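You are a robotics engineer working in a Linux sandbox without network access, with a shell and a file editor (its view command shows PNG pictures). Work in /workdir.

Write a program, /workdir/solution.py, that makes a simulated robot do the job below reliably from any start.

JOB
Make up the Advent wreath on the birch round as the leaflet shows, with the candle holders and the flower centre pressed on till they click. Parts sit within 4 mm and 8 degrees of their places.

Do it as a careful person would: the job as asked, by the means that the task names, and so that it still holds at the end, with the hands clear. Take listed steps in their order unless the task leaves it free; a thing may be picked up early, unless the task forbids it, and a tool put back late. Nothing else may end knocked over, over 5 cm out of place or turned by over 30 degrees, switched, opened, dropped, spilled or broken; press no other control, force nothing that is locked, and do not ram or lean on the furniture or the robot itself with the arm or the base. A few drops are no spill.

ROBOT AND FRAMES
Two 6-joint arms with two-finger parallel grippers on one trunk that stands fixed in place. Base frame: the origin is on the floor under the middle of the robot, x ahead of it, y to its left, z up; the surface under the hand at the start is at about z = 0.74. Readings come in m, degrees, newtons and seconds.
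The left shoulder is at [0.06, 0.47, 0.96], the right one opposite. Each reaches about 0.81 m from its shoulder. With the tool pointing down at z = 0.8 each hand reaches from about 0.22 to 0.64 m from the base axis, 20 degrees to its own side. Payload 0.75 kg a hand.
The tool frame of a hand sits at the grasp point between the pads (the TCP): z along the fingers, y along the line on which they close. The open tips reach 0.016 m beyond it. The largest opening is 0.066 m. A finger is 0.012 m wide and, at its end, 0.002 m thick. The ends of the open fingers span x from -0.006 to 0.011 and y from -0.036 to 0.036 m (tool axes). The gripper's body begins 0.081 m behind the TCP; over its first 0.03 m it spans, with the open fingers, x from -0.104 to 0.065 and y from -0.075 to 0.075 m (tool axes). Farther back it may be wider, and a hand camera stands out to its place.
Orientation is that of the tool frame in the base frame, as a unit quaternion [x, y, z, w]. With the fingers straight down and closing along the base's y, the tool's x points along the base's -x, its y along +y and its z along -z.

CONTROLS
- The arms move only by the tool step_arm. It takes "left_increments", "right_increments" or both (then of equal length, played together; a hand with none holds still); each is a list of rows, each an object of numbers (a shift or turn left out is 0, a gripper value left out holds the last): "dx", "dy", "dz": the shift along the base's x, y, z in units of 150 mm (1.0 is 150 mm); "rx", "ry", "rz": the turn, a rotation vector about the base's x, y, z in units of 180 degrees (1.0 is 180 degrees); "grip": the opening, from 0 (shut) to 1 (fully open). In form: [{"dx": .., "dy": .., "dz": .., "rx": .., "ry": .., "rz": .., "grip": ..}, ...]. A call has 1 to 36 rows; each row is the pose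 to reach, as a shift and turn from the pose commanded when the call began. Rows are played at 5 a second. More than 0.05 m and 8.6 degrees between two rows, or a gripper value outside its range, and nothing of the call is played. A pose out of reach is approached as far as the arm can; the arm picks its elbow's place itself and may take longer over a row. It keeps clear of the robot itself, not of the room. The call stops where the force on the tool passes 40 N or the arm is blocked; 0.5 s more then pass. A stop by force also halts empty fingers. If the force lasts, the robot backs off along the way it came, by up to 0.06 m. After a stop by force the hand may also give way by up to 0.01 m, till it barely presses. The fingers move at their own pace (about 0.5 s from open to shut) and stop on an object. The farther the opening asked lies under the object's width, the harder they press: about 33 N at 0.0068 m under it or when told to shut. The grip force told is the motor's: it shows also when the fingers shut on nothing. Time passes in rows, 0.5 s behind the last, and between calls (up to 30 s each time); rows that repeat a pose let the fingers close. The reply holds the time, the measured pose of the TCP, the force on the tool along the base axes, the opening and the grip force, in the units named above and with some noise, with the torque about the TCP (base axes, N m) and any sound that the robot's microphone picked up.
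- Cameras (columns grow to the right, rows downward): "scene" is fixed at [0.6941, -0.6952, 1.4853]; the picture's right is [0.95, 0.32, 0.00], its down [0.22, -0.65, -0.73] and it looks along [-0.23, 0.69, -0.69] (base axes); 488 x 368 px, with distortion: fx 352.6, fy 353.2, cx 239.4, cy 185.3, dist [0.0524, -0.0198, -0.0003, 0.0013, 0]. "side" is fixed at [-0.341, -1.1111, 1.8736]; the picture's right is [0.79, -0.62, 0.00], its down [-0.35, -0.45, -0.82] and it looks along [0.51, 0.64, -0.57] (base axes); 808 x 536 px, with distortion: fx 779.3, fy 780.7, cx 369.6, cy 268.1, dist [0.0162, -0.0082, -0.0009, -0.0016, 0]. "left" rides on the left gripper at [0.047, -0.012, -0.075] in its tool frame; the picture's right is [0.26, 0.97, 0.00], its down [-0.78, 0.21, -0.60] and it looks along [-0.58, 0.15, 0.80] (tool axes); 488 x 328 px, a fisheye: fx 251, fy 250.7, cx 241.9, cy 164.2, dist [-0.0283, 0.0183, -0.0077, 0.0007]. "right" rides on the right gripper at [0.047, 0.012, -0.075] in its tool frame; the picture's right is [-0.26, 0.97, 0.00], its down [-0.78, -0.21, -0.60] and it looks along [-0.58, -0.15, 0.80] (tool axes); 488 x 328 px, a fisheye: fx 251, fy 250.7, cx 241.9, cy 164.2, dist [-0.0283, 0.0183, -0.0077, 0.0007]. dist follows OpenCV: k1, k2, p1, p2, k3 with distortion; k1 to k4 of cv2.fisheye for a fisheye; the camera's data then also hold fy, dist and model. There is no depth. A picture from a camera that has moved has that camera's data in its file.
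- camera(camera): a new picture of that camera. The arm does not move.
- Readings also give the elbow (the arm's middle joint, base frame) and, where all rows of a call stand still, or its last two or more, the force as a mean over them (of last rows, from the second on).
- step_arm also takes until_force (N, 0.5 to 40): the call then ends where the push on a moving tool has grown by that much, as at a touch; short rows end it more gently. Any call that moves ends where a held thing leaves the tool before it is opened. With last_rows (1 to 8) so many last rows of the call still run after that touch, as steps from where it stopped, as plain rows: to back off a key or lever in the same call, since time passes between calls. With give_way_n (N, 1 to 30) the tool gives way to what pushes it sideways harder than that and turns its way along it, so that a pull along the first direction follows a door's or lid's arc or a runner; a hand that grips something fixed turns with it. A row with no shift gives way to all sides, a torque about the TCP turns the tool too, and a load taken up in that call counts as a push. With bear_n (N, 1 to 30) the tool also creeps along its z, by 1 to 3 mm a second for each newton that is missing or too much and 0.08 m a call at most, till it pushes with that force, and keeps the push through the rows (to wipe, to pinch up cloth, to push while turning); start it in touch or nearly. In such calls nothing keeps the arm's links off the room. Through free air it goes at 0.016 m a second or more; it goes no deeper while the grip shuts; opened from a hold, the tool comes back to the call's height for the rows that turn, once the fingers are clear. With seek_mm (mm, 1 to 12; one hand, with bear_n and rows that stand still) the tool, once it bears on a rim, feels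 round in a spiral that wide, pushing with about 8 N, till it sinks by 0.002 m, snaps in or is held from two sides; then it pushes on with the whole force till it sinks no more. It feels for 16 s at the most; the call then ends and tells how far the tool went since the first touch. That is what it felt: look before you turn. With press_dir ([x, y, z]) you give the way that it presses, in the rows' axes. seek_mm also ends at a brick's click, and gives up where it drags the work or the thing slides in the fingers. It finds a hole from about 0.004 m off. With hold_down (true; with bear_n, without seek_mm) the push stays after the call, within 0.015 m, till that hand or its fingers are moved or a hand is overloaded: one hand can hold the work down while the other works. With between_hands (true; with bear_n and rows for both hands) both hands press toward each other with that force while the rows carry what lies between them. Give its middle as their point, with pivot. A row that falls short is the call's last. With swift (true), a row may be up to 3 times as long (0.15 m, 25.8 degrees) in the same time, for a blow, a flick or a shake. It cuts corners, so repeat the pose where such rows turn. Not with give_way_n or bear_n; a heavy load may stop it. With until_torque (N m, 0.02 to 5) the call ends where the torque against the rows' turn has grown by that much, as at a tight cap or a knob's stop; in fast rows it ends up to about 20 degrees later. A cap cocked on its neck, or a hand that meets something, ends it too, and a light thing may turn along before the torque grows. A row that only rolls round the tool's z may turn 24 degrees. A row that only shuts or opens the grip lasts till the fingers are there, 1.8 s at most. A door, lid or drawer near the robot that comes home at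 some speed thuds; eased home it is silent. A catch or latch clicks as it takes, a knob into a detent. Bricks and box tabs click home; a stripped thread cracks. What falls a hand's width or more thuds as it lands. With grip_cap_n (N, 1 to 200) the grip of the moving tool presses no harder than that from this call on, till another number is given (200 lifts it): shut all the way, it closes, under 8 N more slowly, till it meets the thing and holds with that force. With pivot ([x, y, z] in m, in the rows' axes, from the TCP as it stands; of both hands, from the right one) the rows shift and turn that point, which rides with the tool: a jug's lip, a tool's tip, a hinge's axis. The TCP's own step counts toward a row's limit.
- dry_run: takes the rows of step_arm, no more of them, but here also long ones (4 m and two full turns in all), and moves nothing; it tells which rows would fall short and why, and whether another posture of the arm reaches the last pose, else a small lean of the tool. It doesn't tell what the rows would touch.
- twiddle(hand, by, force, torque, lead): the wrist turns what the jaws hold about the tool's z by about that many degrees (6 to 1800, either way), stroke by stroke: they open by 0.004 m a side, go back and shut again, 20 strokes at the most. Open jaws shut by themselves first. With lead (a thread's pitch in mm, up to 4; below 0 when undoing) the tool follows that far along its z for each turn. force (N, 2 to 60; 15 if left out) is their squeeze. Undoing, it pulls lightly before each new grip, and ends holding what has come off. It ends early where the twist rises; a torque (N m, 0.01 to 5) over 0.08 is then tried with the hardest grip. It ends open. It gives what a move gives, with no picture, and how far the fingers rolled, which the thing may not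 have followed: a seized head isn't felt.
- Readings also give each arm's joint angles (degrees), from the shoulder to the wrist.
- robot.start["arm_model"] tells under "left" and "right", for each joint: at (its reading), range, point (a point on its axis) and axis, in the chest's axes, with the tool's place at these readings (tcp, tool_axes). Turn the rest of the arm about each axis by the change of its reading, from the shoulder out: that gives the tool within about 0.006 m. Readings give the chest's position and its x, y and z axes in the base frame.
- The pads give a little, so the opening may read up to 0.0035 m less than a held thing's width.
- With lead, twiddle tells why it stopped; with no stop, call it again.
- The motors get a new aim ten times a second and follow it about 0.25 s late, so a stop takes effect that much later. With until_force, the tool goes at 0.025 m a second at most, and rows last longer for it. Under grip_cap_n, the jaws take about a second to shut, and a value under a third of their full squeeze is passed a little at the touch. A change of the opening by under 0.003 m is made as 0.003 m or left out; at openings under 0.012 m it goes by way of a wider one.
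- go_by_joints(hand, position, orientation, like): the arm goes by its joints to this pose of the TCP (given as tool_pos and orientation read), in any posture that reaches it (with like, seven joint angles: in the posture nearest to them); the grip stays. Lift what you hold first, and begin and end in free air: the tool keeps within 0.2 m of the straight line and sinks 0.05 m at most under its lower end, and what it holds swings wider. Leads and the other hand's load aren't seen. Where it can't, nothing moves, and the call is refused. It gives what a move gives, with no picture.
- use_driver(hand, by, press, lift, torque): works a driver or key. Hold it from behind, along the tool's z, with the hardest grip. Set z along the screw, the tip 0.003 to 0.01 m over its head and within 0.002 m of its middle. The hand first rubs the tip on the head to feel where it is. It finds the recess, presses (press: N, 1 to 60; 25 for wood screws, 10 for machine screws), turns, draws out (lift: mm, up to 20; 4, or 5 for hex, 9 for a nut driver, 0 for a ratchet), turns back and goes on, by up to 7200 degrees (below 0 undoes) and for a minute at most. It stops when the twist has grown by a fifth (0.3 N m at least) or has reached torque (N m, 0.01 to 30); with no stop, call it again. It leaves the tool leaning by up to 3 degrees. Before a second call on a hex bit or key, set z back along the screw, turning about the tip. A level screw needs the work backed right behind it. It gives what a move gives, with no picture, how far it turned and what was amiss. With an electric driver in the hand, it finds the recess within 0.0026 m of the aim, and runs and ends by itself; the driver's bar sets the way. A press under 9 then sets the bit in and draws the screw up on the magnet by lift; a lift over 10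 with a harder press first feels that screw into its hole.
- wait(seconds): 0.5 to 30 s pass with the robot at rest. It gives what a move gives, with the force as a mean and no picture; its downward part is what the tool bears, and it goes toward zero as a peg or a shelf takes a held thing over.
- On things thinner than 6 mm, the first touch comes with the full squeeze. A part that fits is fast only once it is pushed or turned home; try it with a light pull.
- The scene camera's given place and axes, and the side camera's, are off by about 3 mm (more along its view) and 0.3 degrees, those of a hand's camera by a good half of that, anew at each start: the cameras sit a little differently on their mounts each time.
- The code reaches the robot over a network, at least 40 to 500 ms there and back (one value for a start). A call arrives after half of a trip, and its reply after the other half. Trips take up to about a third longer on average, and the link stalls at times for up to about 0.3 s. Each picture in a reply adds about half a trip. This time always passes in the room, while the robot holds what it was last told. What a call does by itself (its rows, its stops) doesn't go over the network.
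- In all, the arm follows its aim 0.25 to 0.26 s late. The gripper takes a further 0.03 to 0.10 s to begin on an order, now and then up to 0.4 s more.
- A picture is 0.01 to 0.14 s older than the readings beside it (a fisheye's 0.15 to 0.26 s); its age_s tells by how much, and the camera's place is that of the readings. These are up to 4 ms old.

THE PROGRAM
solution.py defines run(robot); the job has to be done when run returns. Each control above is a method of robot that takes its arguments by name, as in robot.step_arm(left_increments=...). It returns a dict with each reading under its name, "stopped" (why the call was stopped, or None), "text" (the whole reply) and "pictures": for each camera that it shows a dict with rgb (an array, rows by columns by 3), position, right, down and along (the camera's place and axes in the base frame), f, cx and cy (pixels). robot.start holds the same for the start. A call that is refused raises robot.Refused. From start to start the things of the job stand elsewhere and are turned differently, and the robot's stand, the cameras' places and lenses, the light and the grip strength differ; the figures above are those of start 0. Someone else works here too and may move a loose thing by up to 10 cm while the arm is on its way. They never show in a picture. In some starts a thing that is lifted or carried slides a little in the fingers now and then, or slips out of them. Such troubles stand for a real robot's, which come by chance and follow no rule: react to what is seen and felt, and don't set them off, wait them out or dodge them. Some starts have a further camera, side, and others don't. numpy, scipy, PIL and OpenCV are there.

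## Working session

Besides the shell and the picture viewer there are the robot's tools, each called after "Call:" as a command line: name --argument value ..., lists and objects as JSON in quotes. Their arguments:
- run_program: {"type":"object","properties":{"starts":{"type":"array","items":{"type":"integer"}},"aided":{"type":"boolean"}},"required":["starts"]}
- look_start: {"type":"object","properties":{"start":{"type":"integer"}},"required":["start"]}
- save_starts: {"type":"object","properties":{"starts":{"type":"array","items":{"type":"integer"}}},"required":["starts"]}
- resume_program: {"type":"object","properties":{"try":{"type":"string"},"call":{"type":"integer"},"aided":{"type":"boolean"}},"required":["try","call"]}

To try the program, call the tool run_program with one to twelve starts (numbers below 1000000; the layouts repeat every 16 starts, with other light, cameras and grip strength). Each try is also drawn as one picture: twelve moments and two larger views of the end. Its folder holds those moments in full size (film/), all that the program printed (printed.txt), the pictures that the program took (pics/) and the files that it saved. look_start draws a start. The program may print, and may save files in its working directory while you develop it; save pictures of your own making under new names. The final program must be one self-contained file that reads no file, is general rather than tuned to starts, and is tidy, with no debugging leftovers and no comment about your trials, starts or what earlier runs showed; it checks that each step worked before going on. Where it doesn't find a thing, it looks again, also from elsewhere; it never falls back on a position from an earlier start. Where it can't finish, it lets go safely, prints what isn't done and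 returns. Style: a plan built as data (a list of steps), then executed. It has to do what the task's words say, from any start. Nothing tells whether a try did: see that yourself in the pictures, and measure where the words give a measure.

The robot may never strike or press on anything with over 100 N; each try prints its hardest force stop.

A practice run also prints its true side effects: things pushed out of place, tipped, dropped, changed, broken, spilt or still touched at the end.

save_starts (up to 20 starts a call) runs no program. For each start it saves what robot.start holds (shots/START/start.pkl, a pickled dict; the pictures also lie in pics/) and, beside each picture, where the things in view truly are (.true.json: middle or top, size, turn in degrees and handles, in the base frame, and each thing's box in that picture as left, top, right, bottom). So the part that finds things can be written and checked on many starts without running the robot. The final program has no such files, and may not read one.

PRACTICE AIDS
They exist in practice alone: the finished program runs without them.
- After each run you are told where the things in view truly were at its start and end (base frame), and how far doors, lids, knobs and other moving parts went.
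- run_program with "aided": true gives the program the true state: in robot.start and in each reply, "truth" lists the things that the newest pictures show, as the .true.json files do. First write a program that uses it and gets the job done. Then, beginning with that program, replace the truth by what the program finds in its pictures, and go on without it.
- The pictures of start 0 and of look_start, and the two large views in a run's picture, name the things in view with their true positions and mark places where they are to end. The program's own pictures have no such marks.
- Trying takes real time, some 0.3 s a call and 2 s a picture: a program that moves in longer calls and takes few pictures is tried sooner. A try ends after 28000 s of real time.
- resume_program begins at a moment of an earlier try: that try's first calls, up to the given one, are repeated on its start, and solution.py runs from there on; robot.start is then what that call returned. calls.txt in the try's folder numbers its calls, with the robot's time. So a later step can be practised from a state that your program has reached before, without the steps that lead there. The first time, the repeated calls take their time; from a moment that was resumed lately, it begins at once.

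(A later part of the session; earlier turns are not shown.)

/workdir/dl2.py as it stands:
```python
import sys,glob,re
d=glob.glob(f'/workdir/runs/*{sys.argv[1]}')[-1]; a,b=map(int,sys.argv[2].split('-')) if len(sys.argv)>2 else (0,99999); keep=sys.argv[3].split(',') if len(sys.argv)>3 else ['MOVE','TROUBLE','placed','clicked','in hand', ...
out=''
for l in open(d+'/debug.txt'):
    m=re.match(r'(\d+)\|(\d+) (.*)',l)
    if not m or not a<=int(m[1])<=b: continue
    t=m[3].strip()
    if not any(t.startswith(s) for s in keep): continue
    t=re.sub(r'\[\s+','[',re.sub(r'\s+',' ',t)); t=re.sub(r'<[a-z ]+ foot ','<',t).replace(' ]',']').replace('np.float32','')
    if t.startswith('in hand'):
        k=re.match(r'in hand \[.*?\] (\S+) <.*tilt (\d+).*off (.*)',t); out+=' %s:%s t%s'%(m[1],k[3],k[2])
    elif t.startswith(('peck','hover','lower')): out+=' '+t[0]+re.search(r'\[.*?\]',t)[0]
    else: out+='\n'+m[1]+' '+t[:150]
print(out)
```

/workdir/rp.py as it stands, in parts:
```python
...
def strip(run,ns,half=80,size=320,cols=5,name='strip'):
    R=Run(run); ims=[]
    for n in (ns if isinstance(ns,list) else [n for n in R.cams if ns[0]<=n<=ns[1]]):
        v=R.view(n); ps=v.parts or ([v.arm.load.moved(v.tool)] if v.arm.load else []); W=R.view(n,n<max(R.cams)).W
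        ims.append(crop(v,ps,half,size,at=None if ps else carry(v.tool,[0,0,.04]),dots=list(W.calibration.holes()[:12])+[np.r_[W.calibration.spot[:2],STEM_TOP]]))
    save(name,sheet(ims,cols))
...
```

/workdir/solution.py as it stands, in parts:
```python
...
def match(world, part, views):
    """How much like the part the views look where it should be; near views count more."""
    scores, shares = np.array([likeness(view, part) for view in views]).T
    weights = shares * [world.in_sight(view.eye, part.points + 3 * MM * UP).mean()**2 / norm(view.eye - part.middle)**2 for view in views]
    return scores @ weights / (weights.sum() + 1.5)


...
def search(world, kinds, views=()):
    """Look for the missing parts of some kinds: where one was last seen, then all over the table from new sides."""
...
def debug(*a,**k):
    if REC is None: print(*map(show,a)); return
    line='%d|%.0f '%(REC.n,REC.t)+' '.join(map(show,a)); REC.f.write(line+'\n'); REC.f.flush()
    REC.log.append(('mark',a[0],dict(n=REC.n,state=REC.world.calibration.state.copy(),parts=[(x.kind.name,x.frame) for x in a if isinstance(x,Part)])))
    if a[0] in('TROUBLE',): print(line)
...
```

Call:
run_program --starts '[13,14,0]'

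```text
start 13: the program ran to its end; ended at 1777 s after 849 calls; force stops 0; side effects: none; picture: runs/016_start13/film.png
truly, at the start (base frame, m): red candle middle [0.455, -0.16, 0.8], turned -90.0 degrees; pine cone pick middle [0.507, 0.323, 0.775], turned -77.0 degrees; bauble pick middle [0.447, 0.408, 0.775], turned -121.0 degrees; red candle middle [0.525, -0.16, 0.8], turned -90.0 degrees; pine cone pick middle [0.365, 0.299, 0.767], turned -115.0 degrees; bauble pick middle [0.522, 0.4, 0.775], turned -164.0 degrees; red candle middle [0.595, -0.16, 0.8], turned -90.0 degrees; pine cone pick middle [0.595, 0.29, 0.779], turned -90.0 degrees; bauble pick middle [0.602, 0.426, 0.775], turned 176.0 degrees; red candle middle [0.665, -0.16, 0.8], turned -90.0 degrees; pine cone pick middle [0.665, 0.29, 0.779], turned -90.0 degrees; bauble pick middle [0.678, 0.407, 0.775], turned -50.0 degrees; green leaf whorl middle [0.691, -0.278, 0.754], turned -158.0 degrees; red petal whorl middle [0.475, -0.267, 0.754], turned -90.0 degrees; candle holder middle [0.382, 0.207, 0.758], turned 33.0 degrees; candle holder middle [0.483, 0.252, 0.762], turned -68.0 degrees
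truly, at the end (base frame, m): red candle middle [0.454, -0.16, 0.8], turned -90.0 degrees; pine cone pick middle [0.585, 0.033, 0.785], turned 164.0 degrees; bauble pick middle [0.444, 0.408, 0.775], turned -121.0 degrees; red candle middle [0.524, -0.16, 0.8], turned -90.0 degrees; pine cone pick middle [0.464, -0.047, 0.785], turned 153.0 degrees; bauble pick middle [0.52, 0.4, 0.775], turned -164.0 degrees; red candle middle [0.594, -0.159, 0.8], turned -90.0 degrees; pine cone pick middle [0.505, 0.155, 0.785], turned -94.0 degrees; bauble pick middle [0.599, 0.427, 0.775], turned 177.0 degrees; red candle middle [0.664, -0.159, 0.8], turned -90.0 degrees; pine cone pick middle [0.298, 0.114, 0.76], turned -97.0 degrees; bauble pick middle [0.676, 0.408, 0.775], turned -50.0 degrees; green leaf whorl middle [0.484, 0.054, 0.78], turned -115.0 degrees; red petal whorl middle [0.482, 0.052, 0.792], turned -141.0 degrees; candle holder middle [0.553, 0.131, 0.778], turned 10.0 degrees; candle holder middle [0.407, 0.122, 0.778], turned 159.0 degrees
389|785 TROUBLE the pine cone pick can't be gripped
441|924 TROUBLE the pine cone pick is not where it was
560|1200 TROUBLE the fingers missed the pine cone pick
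621|1323 TROUBLE the fingers missed the pine cone pick
645|1373 TROUBLE the fingers missed the pine cone pick
669|1420 TROUBLE the fingers missed the pine cone pick
695|1471 TROUBLE the fingers missed the pine cone pick
721|1523 TROUBLE the fingers missed the pine cone pick
745|1571 TROUBLE the fingers missed the pine cone pick
769|1619 TROUBLE the fingers missed the pine cone pick
793|1666 TROUBLE the fingers missed the pine cone pick
819|1719 TROUBLE the fingers missed the pine cone pick
843|1765 TROUBLE the fingers missed the pine cone pick
Stopped: the fingers missed the pine cone pick. Not done: pine cones in; baubles in; candles in; push the round back
cpu 196 s, filled 10

start 14: the program ran to its end; ended at 522 s after 255 calls; force stops 0; side effects: none; picture: runs/016_start14/film.png
truly, at the start (base frame, m): red candle middle [0.455, -0.16, 0.8], turned -90.0 degrees; pine cone pick middle [0.455, 0.29, 0.779], turned -90.0 degrees; bauble pick middle [0.395, 0.436, 0.767], turned 107.0 degrees; red candle middle [0.525, -0.16, 0.8], turned -90.0 degrees; pine cone pick middle [0.526, 0.257, 0.775], turned 145.0 degrees; bauble pick middle [0.372, 0.288, 0.767], turned -74.0 degrees; red candle middle [0.595, -0.16, 0.8], turned -90.0 degrees; pine cone pick middle [0.689, 0.429, 0.775], turned 125.0 degrees; bauble pick middle [0.602, 0.331, 0.775], turned 174.0 degrees; red candle middle [0.665, -0.16, 0.8], turned -90.0 degrees; pine cone pick middle [0.714, 0.314, 0.775], turned -34.0 degrees; bauble pick middle [0.562, 0.424, 0.775], turned -76.0 degrees; green leaf whorl middle [0.658, -0.335, 0.754], turned 35.0 degrees; red petal whorl middle [0.488, -0.317, 0.754], turned 35.0 degrees; candle holder middle [0.386, 0.166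, 0.758], turned 76.0 degrees; candle holder middle [0.359, 0.228, 0.758], turned 124.0 degrees
truly, at the end (base frame, m): red candle middle [0.455, -0.16, 0.8], turned -90.0 degrees; pine cone pick middle [0.455, 0.29, 0.779], turned -90.0 degrees; bauble pick middle [0.395, 0.436, 0.767], turned 107.0 degrees; red candle middle [0.525, -0.16, 0.8], turned -90.0 degrees; pine cone pick middle [0.526, 0.257, 0.775], turned 145.0 degrees; bauble pick middle [0.372, 0.288, 0.767], turned -74.0 degrees; red candle middle [0.595, -0.16, 0.8], turned -90.0 degrees; pine cone pick middle [0.689, 0.429, 0.775], turned 125.0 degrees; bauble pick middle [0.602, 0.331, 0.775], turned 174.0 degrees; red candle middle [0.665, -0.16, 0.8], turned -90.0 degrees; pine cone pick middle [0.714, 0.314, 0.775], turned -34.0 degrees; bauble pick middle [0.562, 0.424, 0.775], turned -76.0 degrees; green leaf whorl middle [0.48, 0.057, 0.78], turned 67.0 degrees; red petal whorl middle [0.483, 0.058, 0.792], turned 19.0 degrees; candle holder middle [0.374, 0.173, 0.755], turned 70.0 degrees; candle holder middle [0.359, 0.228, 0.758], turned 124.0 degrees
186|378 TROUBLE the flower centre can't be gripped
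193|394 TROUBLE lost sight of the flower centre
206|417 TROUBLE the flower centre can't be gripped
213|432 TROUBLE the flower centre can't be gripped
220|448 TROUBLE the flower centre can't be gripped
227|463 TROUBLE the flower centre can't be gripped
234|478 TROUBLE the flower centre can't be gripped
241|493 TROUBLE the flower centre can't be gripped
248|508 TROUBLE the flower centre can't be gripped
Stopped: the flower centre can't be gripped. Not done: flower centre pressed on; candle holders pressed in; pine cones in; baubles in; candles in; push the round back
cpu 75 s, filled 2

start 0: the program ran to its end; ended at 2002 s after 994 calls; force stops 0; side effects: none; picture: runs/016_start0/film.png
truly, at the start (base frame, m): red candle middle [0.455, -0.11, 0.8], turned -90.0 degrees; pine cone pick middle [0.455, 0.34, 0.779], turned -90.0 degrees; bauble pick middle [0.406, 0.462, 0.775], turned 30.0 degrees; red candle middle [0.525, -0.11, 0.8], turned -90.0 degrees; pine cone pick middle [0.525, 0.34, 0.779], turned -90.0 degrees; bauble pick middle [0.525, 0.41, 0.779], turned -90.0 degrees; red candle middle [0.595, -0.11, 0.8], turned -90.0 degrees; pine cone pick middle [0.577, 0.494, 0.775], turned -30.0 degrees; bauble pick middle [0.595, 0.376, 0.77], turned -179.0 degrees; red candle middle [0.665, -0.11, 0.8], turned -90.0 degrees; pine cone pick middle [0.752, 0.346, 0.759], turned -117.0 degrees; bauble pick middle [0.697, 0.42, 0.775], turned -176.0 degrees; green leaf whorl middle [0.728, -0.262, 0.753], turned 177.0 degrees; red petal whorl middle [0.475, -0.303, 0.754], turned 159.0 degrees; candle holder middle [0.369, 0.227, 0.758], turned -135.0 degrees; candle holder middle [0.374, 0.316, 0.758], turned 128.0 degrees
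truly, at the end (base frame, m): red candle middle [0.455, -0.11, 0.8], turned -90.0 degrees; pine cone pick middle [0.455, 0.34, 0.779], turned -90.0 degrees; bauble pick middle [0.405, 0.462, 0.775], turned 30.0 degrees; red candle middle [0.525, -0.11, 0.8], turned -90.0 degrees; pine cone pick middle [0.525, 0.34, 0.779], turned -90.0 degrees; bauble pick middle [0.524, 0.41, 0.779], turned -90.0 degrees; red candle middle [0.595, -0.11, 0.8], turned -90.0 degrees; pine cone pick middle [0.576, 0.494, 0.775], turned -30.0 degrees; bauble pick middle [0.594, 0.376, 0.77], turned -179.0 degrees; red candle middle [0.665, -0.11, 0.8], turned -90.0 degrees; pine cone pick middle [0.752, 0.346, 0.759], turned -117.0 degrees; bauble pick middle [0.697, 0.42, 0.775], turned -176.0 degrees; green leaf whorl middle [0.479, 0.067, 0.78], turned -179.0 degrees; red petal whorl middle [0.479, 0.065, 0.792], turned -85.0 degrees; candle holder middle [0.413, -0.011, 0.778], turned -157.0 degrees; candle holder middle [0.31, 0.298, 0.755], turned 121.0 degrees
218|508 TROUBLE the red petal whorl doesn't sit
256|580 TROUBLE the red petal whorl doesn't sit
299|662 TROUBLE the red petal whorl doesn't sit
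619|1214 TROUBLE the candle holder doesn't sit
684|1340 TROUBLE the candle holder is not where it was
693|1359 TROUBLE lost sight of the candle holder
724|1426 TROUBLE the fingers missed the candle holder
748|1476 TROUBLE the fingers missed the candle holder
772|1527 TROUBLE the fingers missed the candle holder
796|1578 TROUBLE the fingers missed the candle holder
820|1630 TROUBLE the fingers missed the candle holder
844|1682 TROUBLE the fingers missed the candle holder
868|1733 TROUBLE the fingers missed the candle holder
892|1784 TROUBLE the fingers missed the candle holder
916|1834 TROUBLE the fingers missed the candle holder
940|1884 TROUBLE the fingers missed the candle holder
964|1936 TROUBLE the fingers missed the candle holder
988|1987 TROUBLE the fingers missed the candle holder
Stopped: the fingers missed the candle holder. Not done: candle holders pressed in; pine cones in; baubles in; candles in; push the round back
cpu 235 s, filled 6
```

```bash
cd /workdir && ls runs | tail -5 && python dl2.py 016_start13 0-860 MOVE,TURN,TROUBLE,placed,blocked,#,search,laid
```

```text
014_start29
014_start30
016_start0
016_start13
016_start14

91 MOVE green leaf whorl None right 35.00 2.14
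131 placed [-0.6 -0.3 0.6 0. -0.1 1.7] [0.92, 0.82] False <[485.3 54.9 773.6] tilt 0 az 5>
136 MOVE red petal whorl None right 35.00 2.28
173 placed [-0.4 -0.5 0.7 0. -0.1 -3.] [0.9, 0.81] False <[485.4 55. 785.7] tilt 0 az -89>
178 MOVE flower centre None right 35.00 3.41
195 blocked
210 # None ['heard: snap']
215 placed [-0.3 -0.1 0.3 -1.3 0.4 0.5] [0.9, 0.83] True <[484.6 54.2 797.3] tilt 1 az 71>
221 MOVE candle holder 9 left 35.00 4.85
249 # None ['heard: snap']
254 placed [-0.6 0.5 1. -0.6 -0.9 0.2] [0.82, 0.72] True <[562.6 -14.9 760.] tilt 1 az 145>
259 MOVE candle holder 0 left 15.00 1.94
286 # None ['heard: snap']
291 placed [-0.2 0.6 -1. -1.1 0.6 0.2] [0.85, 0.63] True <[554.1 129. 758.] tilt 1 az 61>
296 MOVE candle holder 6 left 15.00 1.95
326 # None ['heard: snap']
331 placed [0.4 -0.3 0.3 1.8 1.7 0.6] [0.86, 0.68] True <[417.2 -24.2 759.3] tilt 2 az -47>
336 MOVE candle holder 3 left 25.00 3.94
355 blocked
379 # None ['heard: snap']
384 placed [0.8 -0.1 0.2 0.8 3.1 0.1] [0.87, 0.7] True <[409. 121.2 759.2] tilt 3 az -15>
389 TROUBLE the pine cone pick can't be gripped
398 MOVE pine cone pick 10 left 40.00 2.78
434 placed [0.6 -0.3 0.4 -0.5 -0. -0.1] [0.66, 0.87] False <[588.1 31.2 758.4] tilt 0 az 91>
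439 TURN <[575.5 272.8 803.7] tilt 128 az 39> left 120.00 1.52
441 TROUBLE the pine cone pick is not where it was
451 MOVE pine cone pick 7 left 30.00 2.50
487 placed [0.9 0.4 -0.6 -2.5 -1.9 0.1] [0.74, 0.84] False <[467.8 -50.1 757.4] tilt 3 az 127>
492 TURN <[646.3 273.7 803.9] tilt 130 az 39> left 130.00 6.80
509 laid <[305.4 72.1 760.3] tilt 91 az 95>
520 TURN <[301.1 110.8 773.2] tilt 120 az -94> left 80.00 1.50
536 laid <[331.8 91.7 757.9] tilt 90 az 153>
542 TURN <[320.6 101.4 772.5] tilt 118 az 153> left 80.00 1.83
544 # None ["left hand out of reach, approached as far as the arm can: row 17 (row 17: the arm would meet the robot's body; short by 0.02 m and 1.0 degree
546 # None ["left hand out of reach, approached as far as the arm can: row 5 (row 5: the arm would meet the robot's body; short by 0.01 m and 0.0 degrees)
547 # None ["left hand out of reach, approached as far as the arm can: row 1 (row 1: the arm would meet the robot's body; short by 0.006 m and 0.0 degrees
549 # None ["left hand out of reach, approached as far as the arm can: row 2 (row 2: the arm would meet the robot's body; short by 0.006 m and 0.0 degrees
551 # None ["left hand out of reach, approached as far as the arm can: row 1 (row 1: the arm would meet the robot's body; short by 0.007 m and 0.0 degrees
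552 # None ["left hand out of reach, approached as far as the arm can: row 1 (row 1: the arm would meet the robot's body; short by 0.007 m and 0.0 degrees
554 # None ["left hand out of reach, approached as far as the arm can: row 2 (row 2: the arm would meet the robot's body; short by 0.007 m and 0.0 degrees
555 # None ["left hand out of reach, approached as far as the arm can: row 1 (row 1: the arm would meet the robot's body; short by 0.005 m and 0.0 degrees
556 # None ["left hand out of reach, approached as far as the arm can: row 1 (row 1: the arm would meet the robot's body; short by 0.006 m and 0.0 degrees
557 # None ["left hand out of reach, approached as far as the arm can: row 1 (row 1: the arm would meet the robot's body; short by 0.008 m and 0.0 degrees
560 TROUBLE the fingers missed the pine cone pick
567 MOVE pine cone pick 1 left 25.00 1.78
598 placed [0.3 0.5 -0.3 -0.9 -2.7 0.2] [0.65, 0.83] False <[507.9 153.1 757.8] tilt 3 az 162>
603 MOVE pine cone pick 4 left 70.00 10.97
605 # None ["left hand out of reach, approached as far as the arm can: row 19 (row 19: the arm would meet the robot's body; short by 0.013 m and 1.0 degre
607 # None ["left hand out of reach, approached as far as the arm can: row 8 (row 8: the arm would meet the robot's body; short by 0.011 m and 0.0 degrees
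608 # None ["left hand out of reach, approached as far as the arm can: row 1 (row 1: the arm would meet the robot's body; short by 0.008 m and 0.0 degrees
609 # None ["left hand out of reach, approached as far as the arm can: row 1 (row 1: the arm would meet the robot's body; short by 0.005 m and 0.0 degrees
610 # None ["left hand out of reach, approached as far as the arm can: row 1 (row 1: the arm would meet the robot's body; short by 0.006 m and 0.0 degrees
611 # None ["left hand out of reach, approached as far as the arm can: row 1 (row 1: the arm would meet the robot's body; short by 0.007 m and 0.0 degrees
612 # None ["left hand out of reach, approached as far as the arm can: row 1 (row 1: the arm would meet the robot's body; short by 0.007 m and 0.0 degrees
613 # None ["left hand out of reach, approached as far as the arm can: row 1 (row 1: the arm would meet the robot's body; short by 0.007 m and 0.0 degrees
614 # None ["left hand out of reach, approached as far as the arm can: row 1 (row 1: the arm would meet the robot's body; short by 0.007 m and 0.0 degrees
615 # None ["left hand out of reach, approached as far as the arm can: row 1 (row 1: the arm would meet the robot's body; short by 0.006 m and 0.0 degrees
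616 # None ["left hand out of reach, approached as far as the arm can: row 1 (row 1: the arm would meet the robot's body; short by 0.008 m and 0.0 degrees
617 # None ["left hand out of reach, approached as far as the arm can: row 1 (row 1: the arm would meet the robot's body; short by 0.007 m and 0.0 degrees
618 # None ["left hand out of reach, approached as far as the arm can: row 1 (row 1: the arm would meet the robot's body; short by 0.007 m and 0.0 degrees
621 TROUBLE the fingers missed the pine cone pick
627 TURN <[320.1 107.4 776.9] tilt 128 az 164> left 90.00 1.64
629 # None ["left hand out of reach, approached as far as the arm can: row 19 (row 19: the arm would meet the robot's body; short by 0.013 m and 0.0 degre
631 # None ["left hand out of reach, approached as far as the arm can: row 5 (row 5: the arm would meet the robot's body; short by 0.008 m and 0.0 degrees
632 # None ["left hand out of reach, approached as far as the arm can: row 1 (row 1: the arm would meet the robot's body; short by 0.006 m and 0.0 degrees
636 # None ["left hand out of reach, approached as far as the arm can: row 1 (row 1: the arm would meet the robot's body; short by 0.005 m and 0.0 degrees
637 # None ["left hand out of reach, approached as far as the arm can: row 1 (row 1: the arm would meet the robot's body; short by 0.005 m and 0.0 degrees
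638 # None ["left hand out of reach, approached as far as the arm can: row 1 (row 1: the arm would meet the robot's body; short by 0.006 m and 0.0 degrees
641 # None ["left hand out of reach, approached as far as the arm can: row 2 (row 2: the arm would meet the robot's body; short by 0.007 m and 0.0 degrees
645 TROUBLE the fingers missed the pine cone pick
651 MOVE pine cone pick 4 left 70.00 8.59
652 # None ["left hand out of reach, approached as far as the arm can: row 16 (row 16: the arm would meet the robot's body; short by 0.0 m and 4.0 degrees
653 # None ["left hand out of reach, approached as far as the arm can: row 2 (row 2: the arm would meet the robot's body; short by 0.002 m and 5.0 degrees
655 # None ["left hand out of reach, approached as far as the arm can: row 25 (row 25: the arm would meet the robot's body; short by 0.003 m and 6.0 degre
669 # None ['left hand out of reach, approached as far as the arm can: row 12 (row 12: joint 6 at its end (1 is at the shoulder); short by 0.002 m and 6.0
669 TROUBLE the fingers missed the pine cone pick
677 MOVE pine cone pick 4 left 70.00 8.55
678 # None ["left hand out of reach, approached as far as the arm can: row 17 (row 17: the arm would meet the robot's body; short by 0.001 m and 7.0 degre
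679 # None ["left hand out of reach, approached as far as the arm can: row 2 (row 2: the arm would meet the robot's body; short by 0.002 m and 5.0 degrees
681 # None ["left hand out of reach, approached as far as the arm can: row 25 (row 25: the arm would meet the robot's body; short by 0.003 m and 7.0 degre
695 # None ['left hand out of reach, approached as far as the arm can: row 12 (row 12: joint 6 at its end (1 is at the shoulder); short by 0.002 m and 6.0
695 TROUBLE the fingers missed the pine cone pick
703 TURN <[322.7 104.3 772.] tilt 119 az 160> left 80.00 1.72
705 # None ["left hand out of reach, approached as far as the arm can: row 19 (row 19: the arm would meet the robot's body; short by 0.014 m and 0.0 degre
707 # None ["left hand out of reach, approached as far as the arm can: row 6 (row 6: the arm would meet the robot's body; short by 0.01 m and 0.0 degrees)
708 # None ["left hand out of reach, approached as far as the arm can: row 1 (row 1: the arm would meet the robot's body; short by 0.007 m and 0.0 degrees
710 # None ["left hand out of reach, approached as far as the arm can: row 1 (row 1: the arm would meet the robot's body; short by 0.005 m and 0.0 degrees
712 # None ["left hand out of reach, approached as far as the arm can: row 1 (row 1: the arm would meet the robot's body; short by 0.006 m and 0.0 degrees
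713 # None ["left hand out of reach, approached as far as the arm can: row 1 (row 1: the arm would meet the robot's body; short by 0.004 m and 0.0 degrees
714 # None ["left hand out of reach, approached as far as the arm can: row 1 (row 1: the arm would meet the robot's body; short by 0.006 m and 0.0 degrees
715 # None ["left hand out of reach, approached as far as the arm can: row 1 (row 1: the arm would meet the robot's body; short by 0.004 m and 0.0 degrees
716 # None ["left hand out of reach, approached as far as the arm can: row 1 (row 1: the arm would meet the robot's body; short by 0.004 m and 0.0 degrees
717 # None ["left hand out of reach, approached as far as the arm can: row 1 (row 1: the arm would meet the robot's body; short by 0.008 m and 0.0 degrees
718 # None ["left hand out of reach, approached as far as the arm can: row 1 (row 1: the arm would meet the robot's body; short by 0.003 m and 0.0 degrees
721 TROUBLE the fingers missed the pine cone pick
727 TURN <[322.4 104.1 772.] tilt 118 az 159> left 80.00 1.70
729 # None ["left hand out of reach, approached as far as the arm can: row 20 (row 20: the arm would meet the robot's body; short by 0.013 m and 0.0 degre
731 # None ["left hand out of reach, approached as far as the arm can: row 5 (row 5: the arm would meet the robot's body; short by 0.009 m and 0.0 degrees
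732 # None ["left hand out of reach, approached as far as the arm can: row 1 (row 1: the arm would meet the robot's body; short by 0.004 m and 0.0 degrees
735 # None ["left hand out of reach, approached as far as the arm can: row 2 (row 2: the arm would meet the robot's body; short by 0.006 m and 0.0 degrees
736 # None ["left hand out of reach, approached as far as the arm can: row 1 (row 1: the arm would meet the robot's body; short by 0.004 m and 0.0 degrees
737 # None ["left hand out of reach, approached as far as the arm can: row 1 (row 1: the arm would meet the robot's body; short by 0.006 m and 0.0 degrees
738 # None ["left hand out of reach, approached as far as the arm can: row 1 (row 1: the arm would meet the robot's body; short by 0.007 m and 0.0 degrees
739 # None ["left hand out of reach, approached as far as the arm can: row 1 (row 1: the arm would meet the robot's body; short by 0.008 m and 0.0 degrees
740 # None ["left hand out of reach, approached as far as the arm can: row 1 (row 1: the arm would meet the robot's body; short by 0.003 m and 0.0 degrees
741 # None ["left hand out of reach, approached as far as the arm can: row 1 (row 1: the arm would meet the robot's body; short by 0.007 m and 0.0 degrees
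742 # None ["left hand out of reach, approached as far as the arm can: row 1 (row 1: the arm would meet the robot's body; short by 0.006 m and 0.0 degrees
745 TROUBLE the fingers missed the pine cone pick
751 TURN <[322.7 105.4 772.4] tilt 119 az 162> left 80.00 1.69
753 # None ["left hand out of reach, approached as far as the arm can: row 18 (row 18: the arm would meet the robot's body; short by 0.003 m and 0.0 degre
755 # None ["left hand out of reach, approached as far as the arm can: row 6 (row 6: the arm would meet the robot's body; short by 0.009 m and 0.0 degrees
756 # None ["left hand out of reach, approached as far as the arm can: row 1 (row 1: the arm would meet the robot's body; short by 0.004 m and 0.0 degrees
759 # None ["left hand out of reach, approached as far as the arm can: row 1 (row 1: the arm would meet the robot's body; short by 0.004 m and 0.0 degrees
760 # None ["left hand out of reach, approached as far as the arm can: row 1 (row 1: the arm would meet the robot's body; short by 0.006 m and 0.0 degrees
761 # None ["left hand out of reach, approached as far as the arm can: row 1 (row 1: the arm would meet the robot's body; short by 0.006 m and 0.0 degrees
762 # None ["left hand out of reach, approached as far as the arm can: row 1 (row 1: the arm would meet the robot's body; short by 0.006 m and 0.0 degrees
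763 # None ["left hand out of reach, approached as far as the arm can: row 1 (row 1: the arm would meet the robot's body; short by 0.006 m and 0.0 degrees
764 # None ["left hand out of reach, approached as far as the arm can: row 1 (row 1: the arm would meet the robot's body; short by 0.007 m and 0.0 degrees
769 TROUBLE the fingers missed the pine cone pick
775 MOVE pine cone pick 4 left 70.00 8.94
776 # None ["left hand out of reach, approached as far as the arm can: row 17 (row 17: the arm would meet the robot's body; short by 0.001 m and 4.0 degre
777 # None ["left hand out of reach, approached as far as the arm can: row 2 (row 2: the arm would meet the robot's body; short by 0.001 m and 5.0 degrees
779 # None ["left hand out of reach, approached as far as the arm can: row 25 (row 25: the arm would meet the robot's body; short by 0.003 m and 7.0 degre
784 # None ["left hand out of reach, approached as far as the arm can: row 2 (row 2: the arm would meet the robot's body; short by 0.004 m and 0.0 degrees
793 # None ['left hand out of reach, approached as far as the arm can: row 13 (row 13: joint 6 at its end (1 is at the shoulder); short by 0.003 m and 8.0
793 TROUBLE the fingers missed the pine cone pick
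801 MOVE pine cone pick 4 left 70.00 7.87
803 # None ["left hand out of reach, approached as far as the arm can: row 21 (row 21: the arm would meet the robot's body; short by 0.014 m and 0.0 degre
805 # None ["left hand out of reach, approached as far as the arm can: row 7 (row 7: the arm would meet the robot's body; short by 0.01 m and 0.0 degrees)
806 # None ["left hand out of reach, approached as far as the arm can: row 1 (row 1: the arm would meet the robot's body; short by 0.004 m and 0.0 degrees
807 # None ["left hand out of reach, approached as far as the arm can: row 1 (row 1: the arm would meet the robot's body; short by 0.004 m and 0.0 degrees
810 # None ["left hand out of reach, approached as far as the arm can: row 1 (row 1: the arm would meet the robot's body; short by 0.004 m and 0.0 degrees
811 # None ["left hand out of reach, approached as far as the arm can: row 1 (row 1: the arm would meet the robot's body; short by 0.008 m and 0.0 degrees
812 # None ["left hand out of reach, approached as far as the arm can: row 1 (row 1: the arm would meet the robot's body; short by 0.008 m and 0.0 degrees
813 # None ["left hand out of reach, approached as far as the arm can: row 1 (row 1: the arm would meet the robot's body; short by 0.007 m and 0.0 degrees
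814 # None ["left hand out of reach, approached as far as the arm can: row 1 (row 1: the arm would meet the robot's body; short by 0.007 m and 0.0 degrees
815 # None ["left hand out of reach, approached as far as the arm can: row 1 (row 1: the arm would meet the robot's body; short by 0.006 m and 0.0 degrees
816 # None ["left hand out of reach, approached as far as the arm can: row 1 (row 1: the arm would meet the robot's body; short by 0.008 m and 0.0 degrees
819 TROUBLE the fingers missed the pine cone pick
825 TURN <[320.7 100.6 772.5] tilt 118 az 152> left 80.00 1.85
826 # None ["left hand out of reach, approached as far as the arm can: row 36 (row 36: the arm would meet the robot's body; short by 0.001 m and 4.0 degre
827 # None ["left hand out of reach, approached as far as the arm can: row 2 (row 2: the arm would meet the robot's body; short by 0.001 m and 5.0 degrees
829 # None ["left hand out of reach, approached as far as the arm can: row 7 (row 7: the arm would meet the robot's body; short by 0.005 m and 4.0 degrees
830 # None ["left hand out of reach, approached as far as the arm can: row 1 (row 1: the arm would meet the robot's body; short by 0.005 m and 0.0 degrees
833 # None ["left hand out of reach, approached as far as the arm can: row 1 (row 1: the arm would meet the robot's body; short by 0.004 m and 0.0 degrees
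834 # None ["left hand out of reach, approached as far as the arm can: row 1 (row 1: the arm would meet the robot's body; short by 0.005 m and 0.0 degrees
835 # None ["left hand out of reach, approached as far as the arm can: row 1 (row 1: the arm would meet the robot's body; short by 0.008 m and 0.0 degrees
843 TROUBLE the fingers missed the pine cone pick
```

View /workdir/runs/016_start13/film.png

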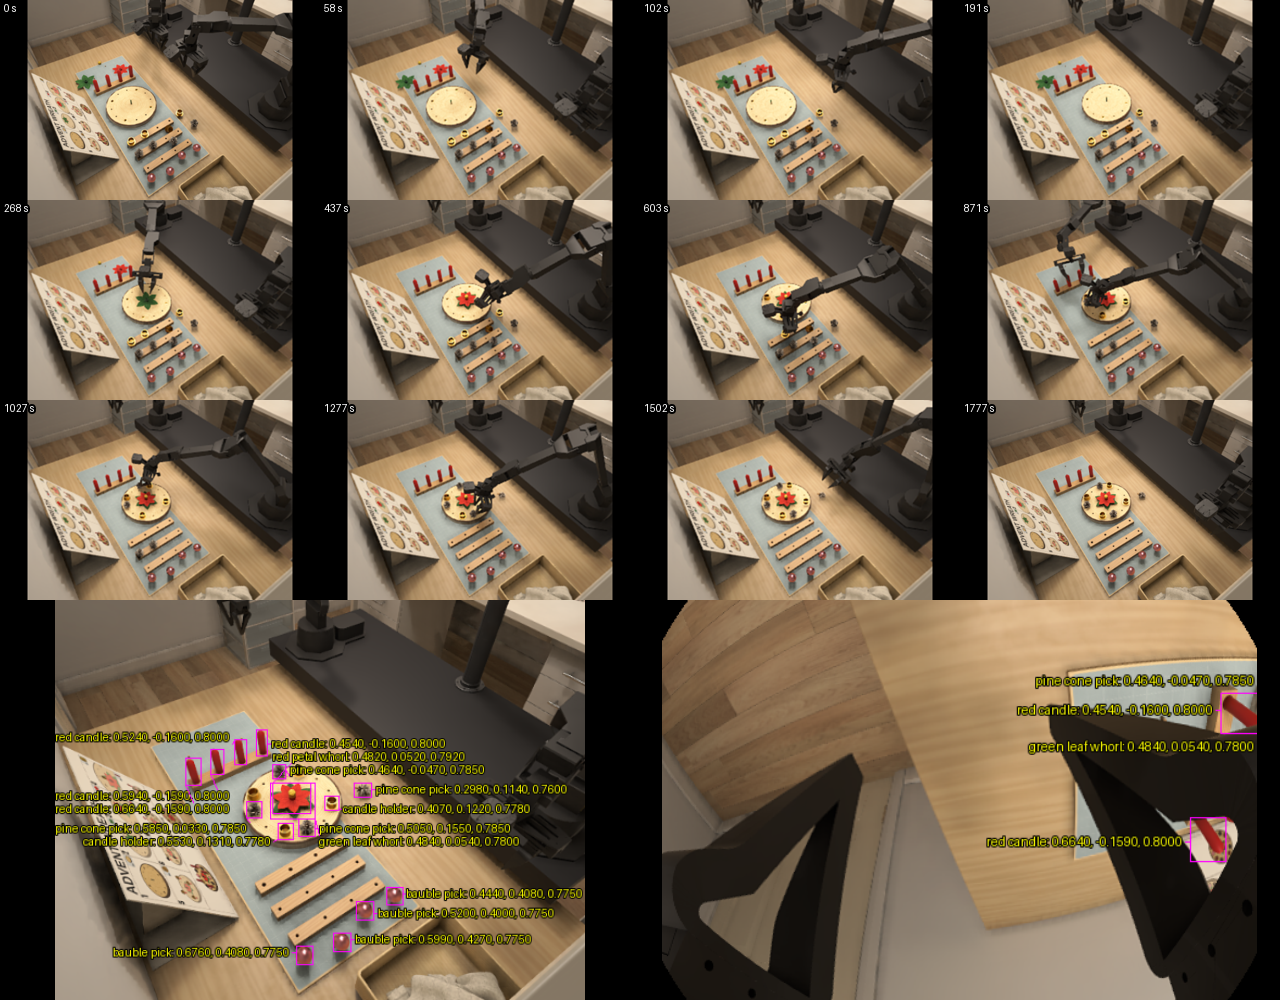

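```bash
cd /workdir && cat > dl2.py <<'E'
import sys,glob,re
d=glob.glob(f'/workdir/runs/*{sys.argv[1]}')[-1]; a,b=map(int,sys.argv[2].split('-')) if len(sys.argv)>2 else (0,99999); keep=sys.argv[3].split(',') if len(sys.argv)>3 else 'MOVE,TURN,TROUBLE,placed,blocked,#,search,laid'.split(',')
out='';lasth=''
for l in open(d+'/debug.txt'):
    m=re.match(r'(\d+)\|(\d+) (.*)',l)
    if not m or not a<=int(m[1])<=b: continue
    t=m[3].strip()
    if not any(t.startswith(s) for s in keep): continue
    t=re.sub(r'\[\s+','[',re.sub(r'\s+',' ',t)); t=re.sub(r'<[a-z ]+ foot ','<',t).replace(' ]',']').replace('np.float32','')
    if t.startswith('in hand'):
        k=re.match(r'in hand \[.*?\] (\S+) <.*tilt (\d+).*off (.*)',t); out+=' %s:%s t%s'%(m[1],k[3],k[2])
    elif t.startswith(('peck','hover','lower')): out+=' '+t[0]+re.search(r'\[.*?\]',t)[0]
    elif t.startswith('#'):
        t=re.sub(r'out of reach, approached as far as the arm can: row \d+ \(row \d+: ','OOR ',t).replace('# None ','#'); k=re.sub(r'[\d.]+','',t)[:40]
        if 'snap' in t: out+=' SNAP@'+m[1]
        elif k==lasth: out+='+'
        else: out+=' '+m[1]+t[:110]
        lasth=k
    elif t.startswith('blocked'): out+=' blocked@'+m[1]
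    else: out+='\n'+m[1]+' '+t[:170]; lasth=''
print(out)
E
python dl2.py 016_start0 0-760; python dl2.py 016_start14 0-210 MOVE,TURN,TROUBLE,placed,blocked,#,search,laid,inspect,stock;  python dl2.py 016_start13 385-545 MOVE,TURN,TROUBLE,inspect,laid,pre-grasp,grip,close_in; ls runs/016_start0 | head; ls -la --time-style=full-iso runs/016_start0/{log.pkl,film.png} solution.py
```

```text
82 search 24 [0, 0, 0, 0, 1, 0, 0]
94 search 30 [0, 0, 0, 0, 1, 0, 0]
107 search 36 [0, 0, 0, 0, 1, 0, 0]
121 search 42 [0, 0, 0, 0, 1, 0, 0]
124 search 43 [0, 0, 0, 0, 1, 0, 0]
147 MOVE green leaf whorl None right 50.00 3.94
181 placed [0.3 -0.3 0.6 0.1 0.2 -4.] [0.92, 0.77] False <[482.3 68.4 773.6] tilt 0 az -0>
186 MOVE red petal whorl None right 40.00 2.43
218 placed [-0.4 -0.4 0.9 -0.1 -0.6 10.5] [0.89, 0.75] False <[481. 68.4 785.9] tilt 1 az -76>
218 TROUBLE the red petal whorl doesn't sit
229 MOVE red petal whorl None right 40.00 1.81
256 placed [-0.1 -0.7 0.7 0. -0.7 10.8] [0.9, 0.38] False <[479.8 67.6 785.7] tilt 1 az -76>
256 TROUBLE the red petal whorl doesn't sit
266 MOVE red petal whorl None right 40.00 1.84
299 placed [-0.1 -0.8 0.6 0.1 -0.7 8.8] [0.89, 0.39] False <[477.3 65.7 785.6] tilt 1 az -77>
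299 TROUBLE the red petal whorl doesn't sit
309 MOVE red petal whorl None left 30.00 1.85
343 placed [-0.5 0.5 1.6 -0.5 -0.6 0.4] [0.87, 0.0] False <[476.3 66.8 786.6] tilt 1 az -85>
348 TURN <[598.9 -241.3 746.1] tilt 0 az 67> right 0.00 3.25
363 laid <[422.8 -197.6 747.6] tilt 1 az -147>
369 MOVE flower centre None right 35.00 3.86 blocked@384 blocked@403 blocked@420 blocked@435 SNAP@457
462 placed [-0. -0.4 0.3 -0.7 0.4 -0.1] [0.87, 0.78] True <[475.4 66.6 797.3] tilt 1 az 57>
468 MOVE candle holder 9 left 30.00 3.98 blocked@489 blocked@503 blocked@510 SNAP@531
536 placed [-0.9 0.3 0.7 0.5 -1.6 0.] [0.84, 0.75] True <[551.6 2.3 759.7] tilt 2 az -163>
541 MOVE candle holder 0 left 10.00 1.77 SNAP@568
573 placed [-0.4 0.5 0. -1.1 -0.9 0.2] [0.93, 0.68] True <[541.5 146.4 759.] tilt 1 az 129>
578 MOVE candle holder 6 left 10.00 1.84
619 placed [0.5 -0.1 1.6 -0.6 -0.1 -0.1] [0.91, 0.56] False <[408.6 -10.4 760.6] tilt 1 az 95>
619 TROUBLE the candle holder doesn't sit
630 MOVE candle holder 6 right 10.00 1.77 SNAP@671
676 placed [0.2 -0. 1. -1.5 2.7 -0.3] [0.92, 0.0] True <[411.7 -8.8 760.] tilt 3 az 28>
682 MOVE candle holder 3 left 5.00 1.81
684 TROUBLE the candle holder is not where it was
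693 TROUBLE lost sight of the candle holder
702 search 3 [0]
706 MOVE candle holder 3 left 10.00 2.19 708#["left hand OOR the arm would meet the robot's body; short by 0.012 m and 0.0 degrees)"]+++++++
724 TROUBLE the fingers missed the candle holder
730 MOVE candle holder 3 left 10.00 2.18 732#["left hand OOR the arm would meet the robot's body; short by 0.012 m and 0.0 degrees)"]+++++++
748 TROUBLE the fingers missed the candle holder
754 MOVE candle holder 3 left 10.00 2.18 756#["left hand OOR the arm would meet the robot's body; short by 0.012 m and 0.0 degrees)"]++

71 stock <[660. -335.7 746.6] tilt 1 az 35> <[488.8 -319.8 747.9] tilt 1 az -17> <[457.9 -160.4 752.3] tilt 0 az 88> <[527.5 -159.4 752.8] tilt 1 az -83> <[596.5 -161. 752.6
83 search 24 [0, 0, 0, 0, 0, 1, 0]
95 search 30 [0, 0, 0, 0, 0, 0, 0]
115 inspect <[660.9 -335.5 745.] tilt 0 az -26> 0.88 True
115 MOVE green leaf whorl None right 35.00 2.33
146 placed [-0.3 -0.2 0.3 0.5 -0.2 5.5] [0.87, 0.79] False <[482.7 55.4 773.3] tilt 1 az 6>
152 inspect <[489.6 -319.1 746.2] tilt 0 az 34> 0.89 True
152 MOVE red petal whorl None right 35.00 2.27
181 placed [-0.5 -0.6 0.8 -0.4 0.3 5.1] [0.92, 0.81] False <[482. 55.5 785.8] tilt 0 az -84>
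186 inspect <[709. -226.2 744.8] tilt 1 az -143> 0.75 True
186 TROUBLE the flower centre can't be gripped
193 inspect <[708.9 -226.3 744.8] tilt 0 az 0> -0.99 False
193 TROUBLE lost sight of the flower centre
202 search 3 [0]
206 inspect <[643.8 -244.3 745.5] tilt 0 az -175> 0.68 True
206 TROUBLE the flower centre can't be gripped

389 inspect <[645.6 274.2 803.2] tilt 129 az 39> 0.80 True
389 TROUBLE the pine cone pick can't be gripped
396 inspect <[507.2 321.2 747.3] tilt 1 az 71> 0.85 False
398 inspect <[507.7 321.6 747.5] tilt 1 az 143> 1.04 True
398 MOVE pine cone pick 10 left 40.00 2.78
400 pre-grasp [0.2 -0.1 -0. 0.1 0.1 -0.] (0.61 1.00)
404 close_in [-0.2 0.2 -0.8] [-0.1 0.3 -0.1]
405 grip 36.90
439 inspect <[575.5 272.8 803.7] tilt 128 az 39> 0.88 True
439 TURN <[575.5 272.8 803.7] tilt 128 az 39> left 120.00 1.52
441 pre-grasp [1.1 0.4 -0.2 -0.2 0.1 -0.1] (0.14 1.00)
441 TROUBLE the pine cone pick is not where it was
449 inspect <[367.3 297.4 739.6] tilt 1 az 113> 0.81 False
451 inspect <[367.5 297.3 739.8] tilt 1 az 92> 0.98 True
451 MOVE pine cone pick 7 left 30.00 2.50
454 pre-grasp [-0.7 -0.6 -0.2 -0. 0.1 -0.] (0.64 1.00)
458 close_in [-0.2 -0.1 -0.8] [-0.2 0. 0.2]
459 grip 37.20
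492 inspect <[646.3 273.7 803.9] tilt 130 az 39> 0.83 True
492 TURN <[646.3 273.7 803.9] tilt 130 az 39> left 130.00 6.80
494 pre-grasp [-0.9 -1.1 -0.1 0.3 -0.4 -0.1] (0.18 1.00)
500 close_in [-0.3 -0.2 0.1] [0. -0.4 0.1]
501 grip 35.70
509 laid <[305.4 72.1 760.3] tilt 91 az 95>
517 inspect <[295.1 70.2 739.5] tilt 43 az 76> 0.33 False
520 inspect <[301.1 110.8 773.2] tilt 120 az -94> 0.82 True
520 TURN <[301.1 110.8 773.2] tilt 120 az -94> left 80.00 1.50
523 pre-grasp [0.3 0.5 0.3 0.1 -0.1 0.3] (0.65 0.92)
528 close_in [-0.5 0.4 -0.1] [0.4 0.1 -0.]
529 grip 36.30
536 laid <[331.8 91.7 757.9] tilt 90 az 153>
542 inspect <[320.6 101.4 772.5] tilt 118 az 153> 0.98 True
542 TURN <[320.6 101.4 772.5] tilt 118 az 153> left 80.00 1.83
545 pre-grasp [1.2 -1.3 0.1 -0.2 -0. 0.3] (0.68 0.93)
calls.txt
debug.txt
film
film.png
log.pkl
pics
printed.txt
solution.py
-rw-r--r-- 1 agent agent  1353434 1970-01-01 00:00:00.000000000 +0000 runs/016_start0/film.png
-rw-r--r-- 1 agent agent 20237922 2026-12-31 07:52:56.719441629 +0000 runs/016_start0/log.pkl
-rw-r--r-- 1 agent agent    92142 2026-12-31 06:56:34.861638330 +0000 solution.py
```

```bash
cd /workdir && ls -la --time-style=full-iso runs/016_start*/log.pkl runs/014_start*/log.pkl runs/014_start13/solution.py; for s in 0 13 14; do echo $s $(grep -c . runs/016_start$s/calls.txt) $(ls runs/016_start$s/pics | grep -c png); done; head -5 runs/016_start0/calls.txt | cut -c1-200; ls -la --time-style=full-iso runs/016_start0/pics | awk 'NR%80==5{print $7,$9}'; for s in 13 14 29 30; do echo $s $(grep -c . runs/014_start$s/calls.txt) $(ls runs/014_start$s/pics | grep -c png); done
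```

```text
-rw-r--r-- 1 agent agent 37646833 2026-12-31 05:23:15.975012293 +0000 runs/014_start13/log.pkl
-rw-r--r-- 1 agent agent    83303 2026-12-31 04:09:24.359939790 +0000 runs/014_start13/solution.py
-rw-r--r-- 1 agent agent 32420631 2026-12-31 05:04:34.034958658 +0000 runs/014_start14/log.pkl
-rw-r--r-- 1 agent agent  1405532 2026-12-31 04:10:50.059925423 +0000 runs/014_start29/log.pkl
-rw-r--r-- 1 agent agent 30003990 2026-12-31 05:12:37.222981757 +0000 runs/014_start30/log.pkl
-rw-r--r-- 1 agent agent 20237922 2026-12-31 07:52:56.719441629 +0000 runs/016_start0/log.pkl
-rw-r--r-- 1 agent agent 16445558 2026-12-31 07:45:54.639421451 +0000 runs/016_start13/log.pkl
-rw-r--r-- 1 agent agent  7409264 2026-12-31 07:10:46.435320666 +0000 runs/016_start14/log.pkl
0 994 230
13 849 185
14 255 89
1 1.8 s go_by_joints
2 3.9 s go_by_joints
3 8.6 s step_arm
4 8.8 s camera
5 14.5 s step_arm
00:00:00.000000000 000_left.png
00:00:00.000000000 1006_left.png
00:00:00.000000000 224_right.png
00:00:00.000000000 428_right.png
00:00:00.000000000 592_left.png
00:00:00.000000000 760_left.png
13 1673 381
14 1366 307
29 31 18
30 1305 296
```

```bash
cd /workdir && grep -E '^(18[6-9]|19[0-9]|20[0-9]|21[0-9])\|' runs/016_start0/debug.txt | grep -v -E 'nudge|got' | cut -c1-200; echo; grep -E '^(5[89][0-9]|6[01][0-9])\|' runs/016_start0/debug.txt | grep -E 'press|sink|in hand|holes' | cut -c1-200
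```

```text
186|446 inspect <red petal whorl foot [ 482.5 -300.8  746.8] tilt 0 az 5> 0.89 True
186|446 MOVE red petal whorl None right 40.00 2.43
189|460 pre-grasp [ 0.3  0.3  0.4 -0.4  0.1  0. ] (0.95 0.74)
193|465 close_in [ 0.1  0.1 -0.1] [0.3 0.6 0.2]
194|466 grip 16.70
201|489 holes [[2, 9], [0, 4, 5, 11, 10]] 0.11 [481.1  68.9   3.7]
201|489 in hand [ 0.5  1.2  0.1  0.3 -0.  -0. ] 0.90 <red petal whorl foot [482.5  69.5 818. ] tilt 0 az 119> off [ 1.4  0.6 12. ]
201|489 hover [ 1.4  0.6 12. ]
202|491 hover [ 1.2 -0.7  6.6]
203|493 hover [ 0.1 -1.3  2.1]
204|494 hover [ 0.1 -0.4  0.9]
205|495 hover [-0.1 -0.1 -1.9]
206|496   sink [-0.2  0.1 -0.2] 0.00 [-0.7 -1.2  2.1] [-0.   0.4  0.2  0.   0.5 -0.2]
208|496 holes [[3, 2, 9], [0, 4, 5, 11, 10, 9]] 0.15 [481.3  68.7   3.7]
208|496 in hand [ 0.1  0.1 -0.2 -0.   0.2  0. ] 0.88 <red petal whorl foot [480.8  68.8 801.3] tilt 0 az 119> off [-0.5  0.1 -4.7]
209|499   sink [-0.2  0.1 14.1] 0.32 [-1.1 -1.5  2.9] [ 0.1  0.3  0.3 -0.1  0.4 -0.2]
210|500   sink [-0.4 -0.1  9.3] 0.00 [-2.4 -2.   1.6] [ 0.   0.5  0.3  0.   0.3 -0.3]
211|501   sink [-0.3  0.2  6.8] 0.05 [-0.3  0.   2.5] [-0.   0.4  0.1  0.   0.5 -0.3]
212|502   sink [-0.4 -0.3  2.7] 0.00 [-1.9 -0.3  0.8] [ 0.   0.5  0.2 -0.   0.4 -0.3]
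213|503   sink [0.  0.2 0.4] 0.15 [0.1 1.5 2.4] [-0.   0.4  0.1  0.1  0.4 -0.3]
218|508 holes [[3, 8, 2, 9, 0, 10], [0, 4, 5, 11, 10, 9]] 0.12 [481.3  68.8   3.6]
218|508 placed [-0.4 -0.4  0.9 -0.1 -0.6 10.5] [0.89, 0.75] False <red petal whorl foot [481.   68.4 785.9] tilt 1 az -76>
218|508 TROUBLE the red petal whorl doesn't sit

593|1181 holes [[11], [6, 7]] 0.11 [474.8  69.2   4.2]
593|1181 in hand [-0.9  0.4 -0.3 -0.4 -2.4  0. ] 0.59 <candle holder foot [408.2 -10.6 783. ] tilt 2 az 137> off [ 0.6 -1.7 10. ]
597|1187   sink [-0.7 -0.1  0.7] 0.96 [ 0.1 -1.1  3.9] [-0.1  0.4 -0.3 -0.2  0.6  0.3]
598|1188   sink [-0.4 -0.  -0.2] 1.29 [ 0.1 -2.2  5.6] [-0.2  0.3 -0.3 -0.2  0.6  0.2]
600|1188 holes [[], []] 0.11 [474.8  69.2   4.2]
600|1188 in hand [ 0.2  0.  -0.4 -0.1 -0.3 -0.1] 0.53 <candle holder foot [407.2  -8.8 768.7] tilt 3 az 136> off [-0.4  0.  -4.3]
601|1190   sink [-1.5  1.1  7.3] 1.77 [-1.9  1.4  6.9] [-0.3  0.2 -0.5 -0.2  0.9  0.1]
602|1191   sink [-0.9  0.5  5.4] 2.24 [-9.9 12.9  7. ] [-0.3  0.1  0.5 -0.2  0.5  0. ]
603|1192   sink [-0.7  0.4  5.1] 3.65 [-9.3 11.7  9.5] [-0.3 -0.1  0.3 -0.2  1.   0. ]
604|1194   sink [ 0.4 -1.2  4.8] 5.09 [-4.6  6.4 11.1] [-0.3 -0.4  0.1 -0.2  0.9  0.1]
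605|1195   press [ 1.5 -1.8  2.6] [ 0.  -1.7 16.6] [-0.3 -0.2 -0.7 -0.2  0.9  0.1]
606|1196   press [ 1.4 -1.6  2.6] [ 2.6 -3.7 17.7] [-0.3 -0.4 -1.1 -0.3  0.7  0.1]
607|1198   press [ 1.4 -1.4  2.5] [ 3.1 -4.9 18.6] [-0.2 -0.7 -1.3 -0.3  0.5  0.1]
608|1199   press [ 1.2 -1.2  2.5] [ 3.8 -7.9 18.9] [-0.2 -1.1 -1.5 -0.3  0.2  0.2]
609|1200   press [ 1.  -1.   2.4] [ 4.5 -7.7 21.1] [-0.2 -1.3 -1.8 -0.3  0.3  0.3]
610|1202   press [ 0.7 -0.7  2.4] [  5.5 -10.3  23.8] [-0.2 -1.8 -1.7 -0.3 -0.1  0.3]
611|1203   press [ 0.7 -0.6  2.5] [  5.6 -11.   26.7] [-0.2 -2.1 -2.  -0.3  0.   0.4]
612|1204   press [ 0.7 -0.5  2.5] [ 5.3 -8.5 30.3] [-0.2 -2.4 -2.3 -0.2  0.1  0.4]
613|1206   press [ 0.6 -0.5  2.4] [ 5.7 -9.3 34.1] [-0.1 -2.8 -2.5 -0.2  0.2  0.3]
614|1207   press [ 0.6 -0.2  2.3] [ 6.8 -9.1 36.4] [-0.1 -3.3 -2.5 -0.2 -0.   0.4]
619|1214 holes [[7, 11], []] 0.02 [474.8  68.4   4.6]
```

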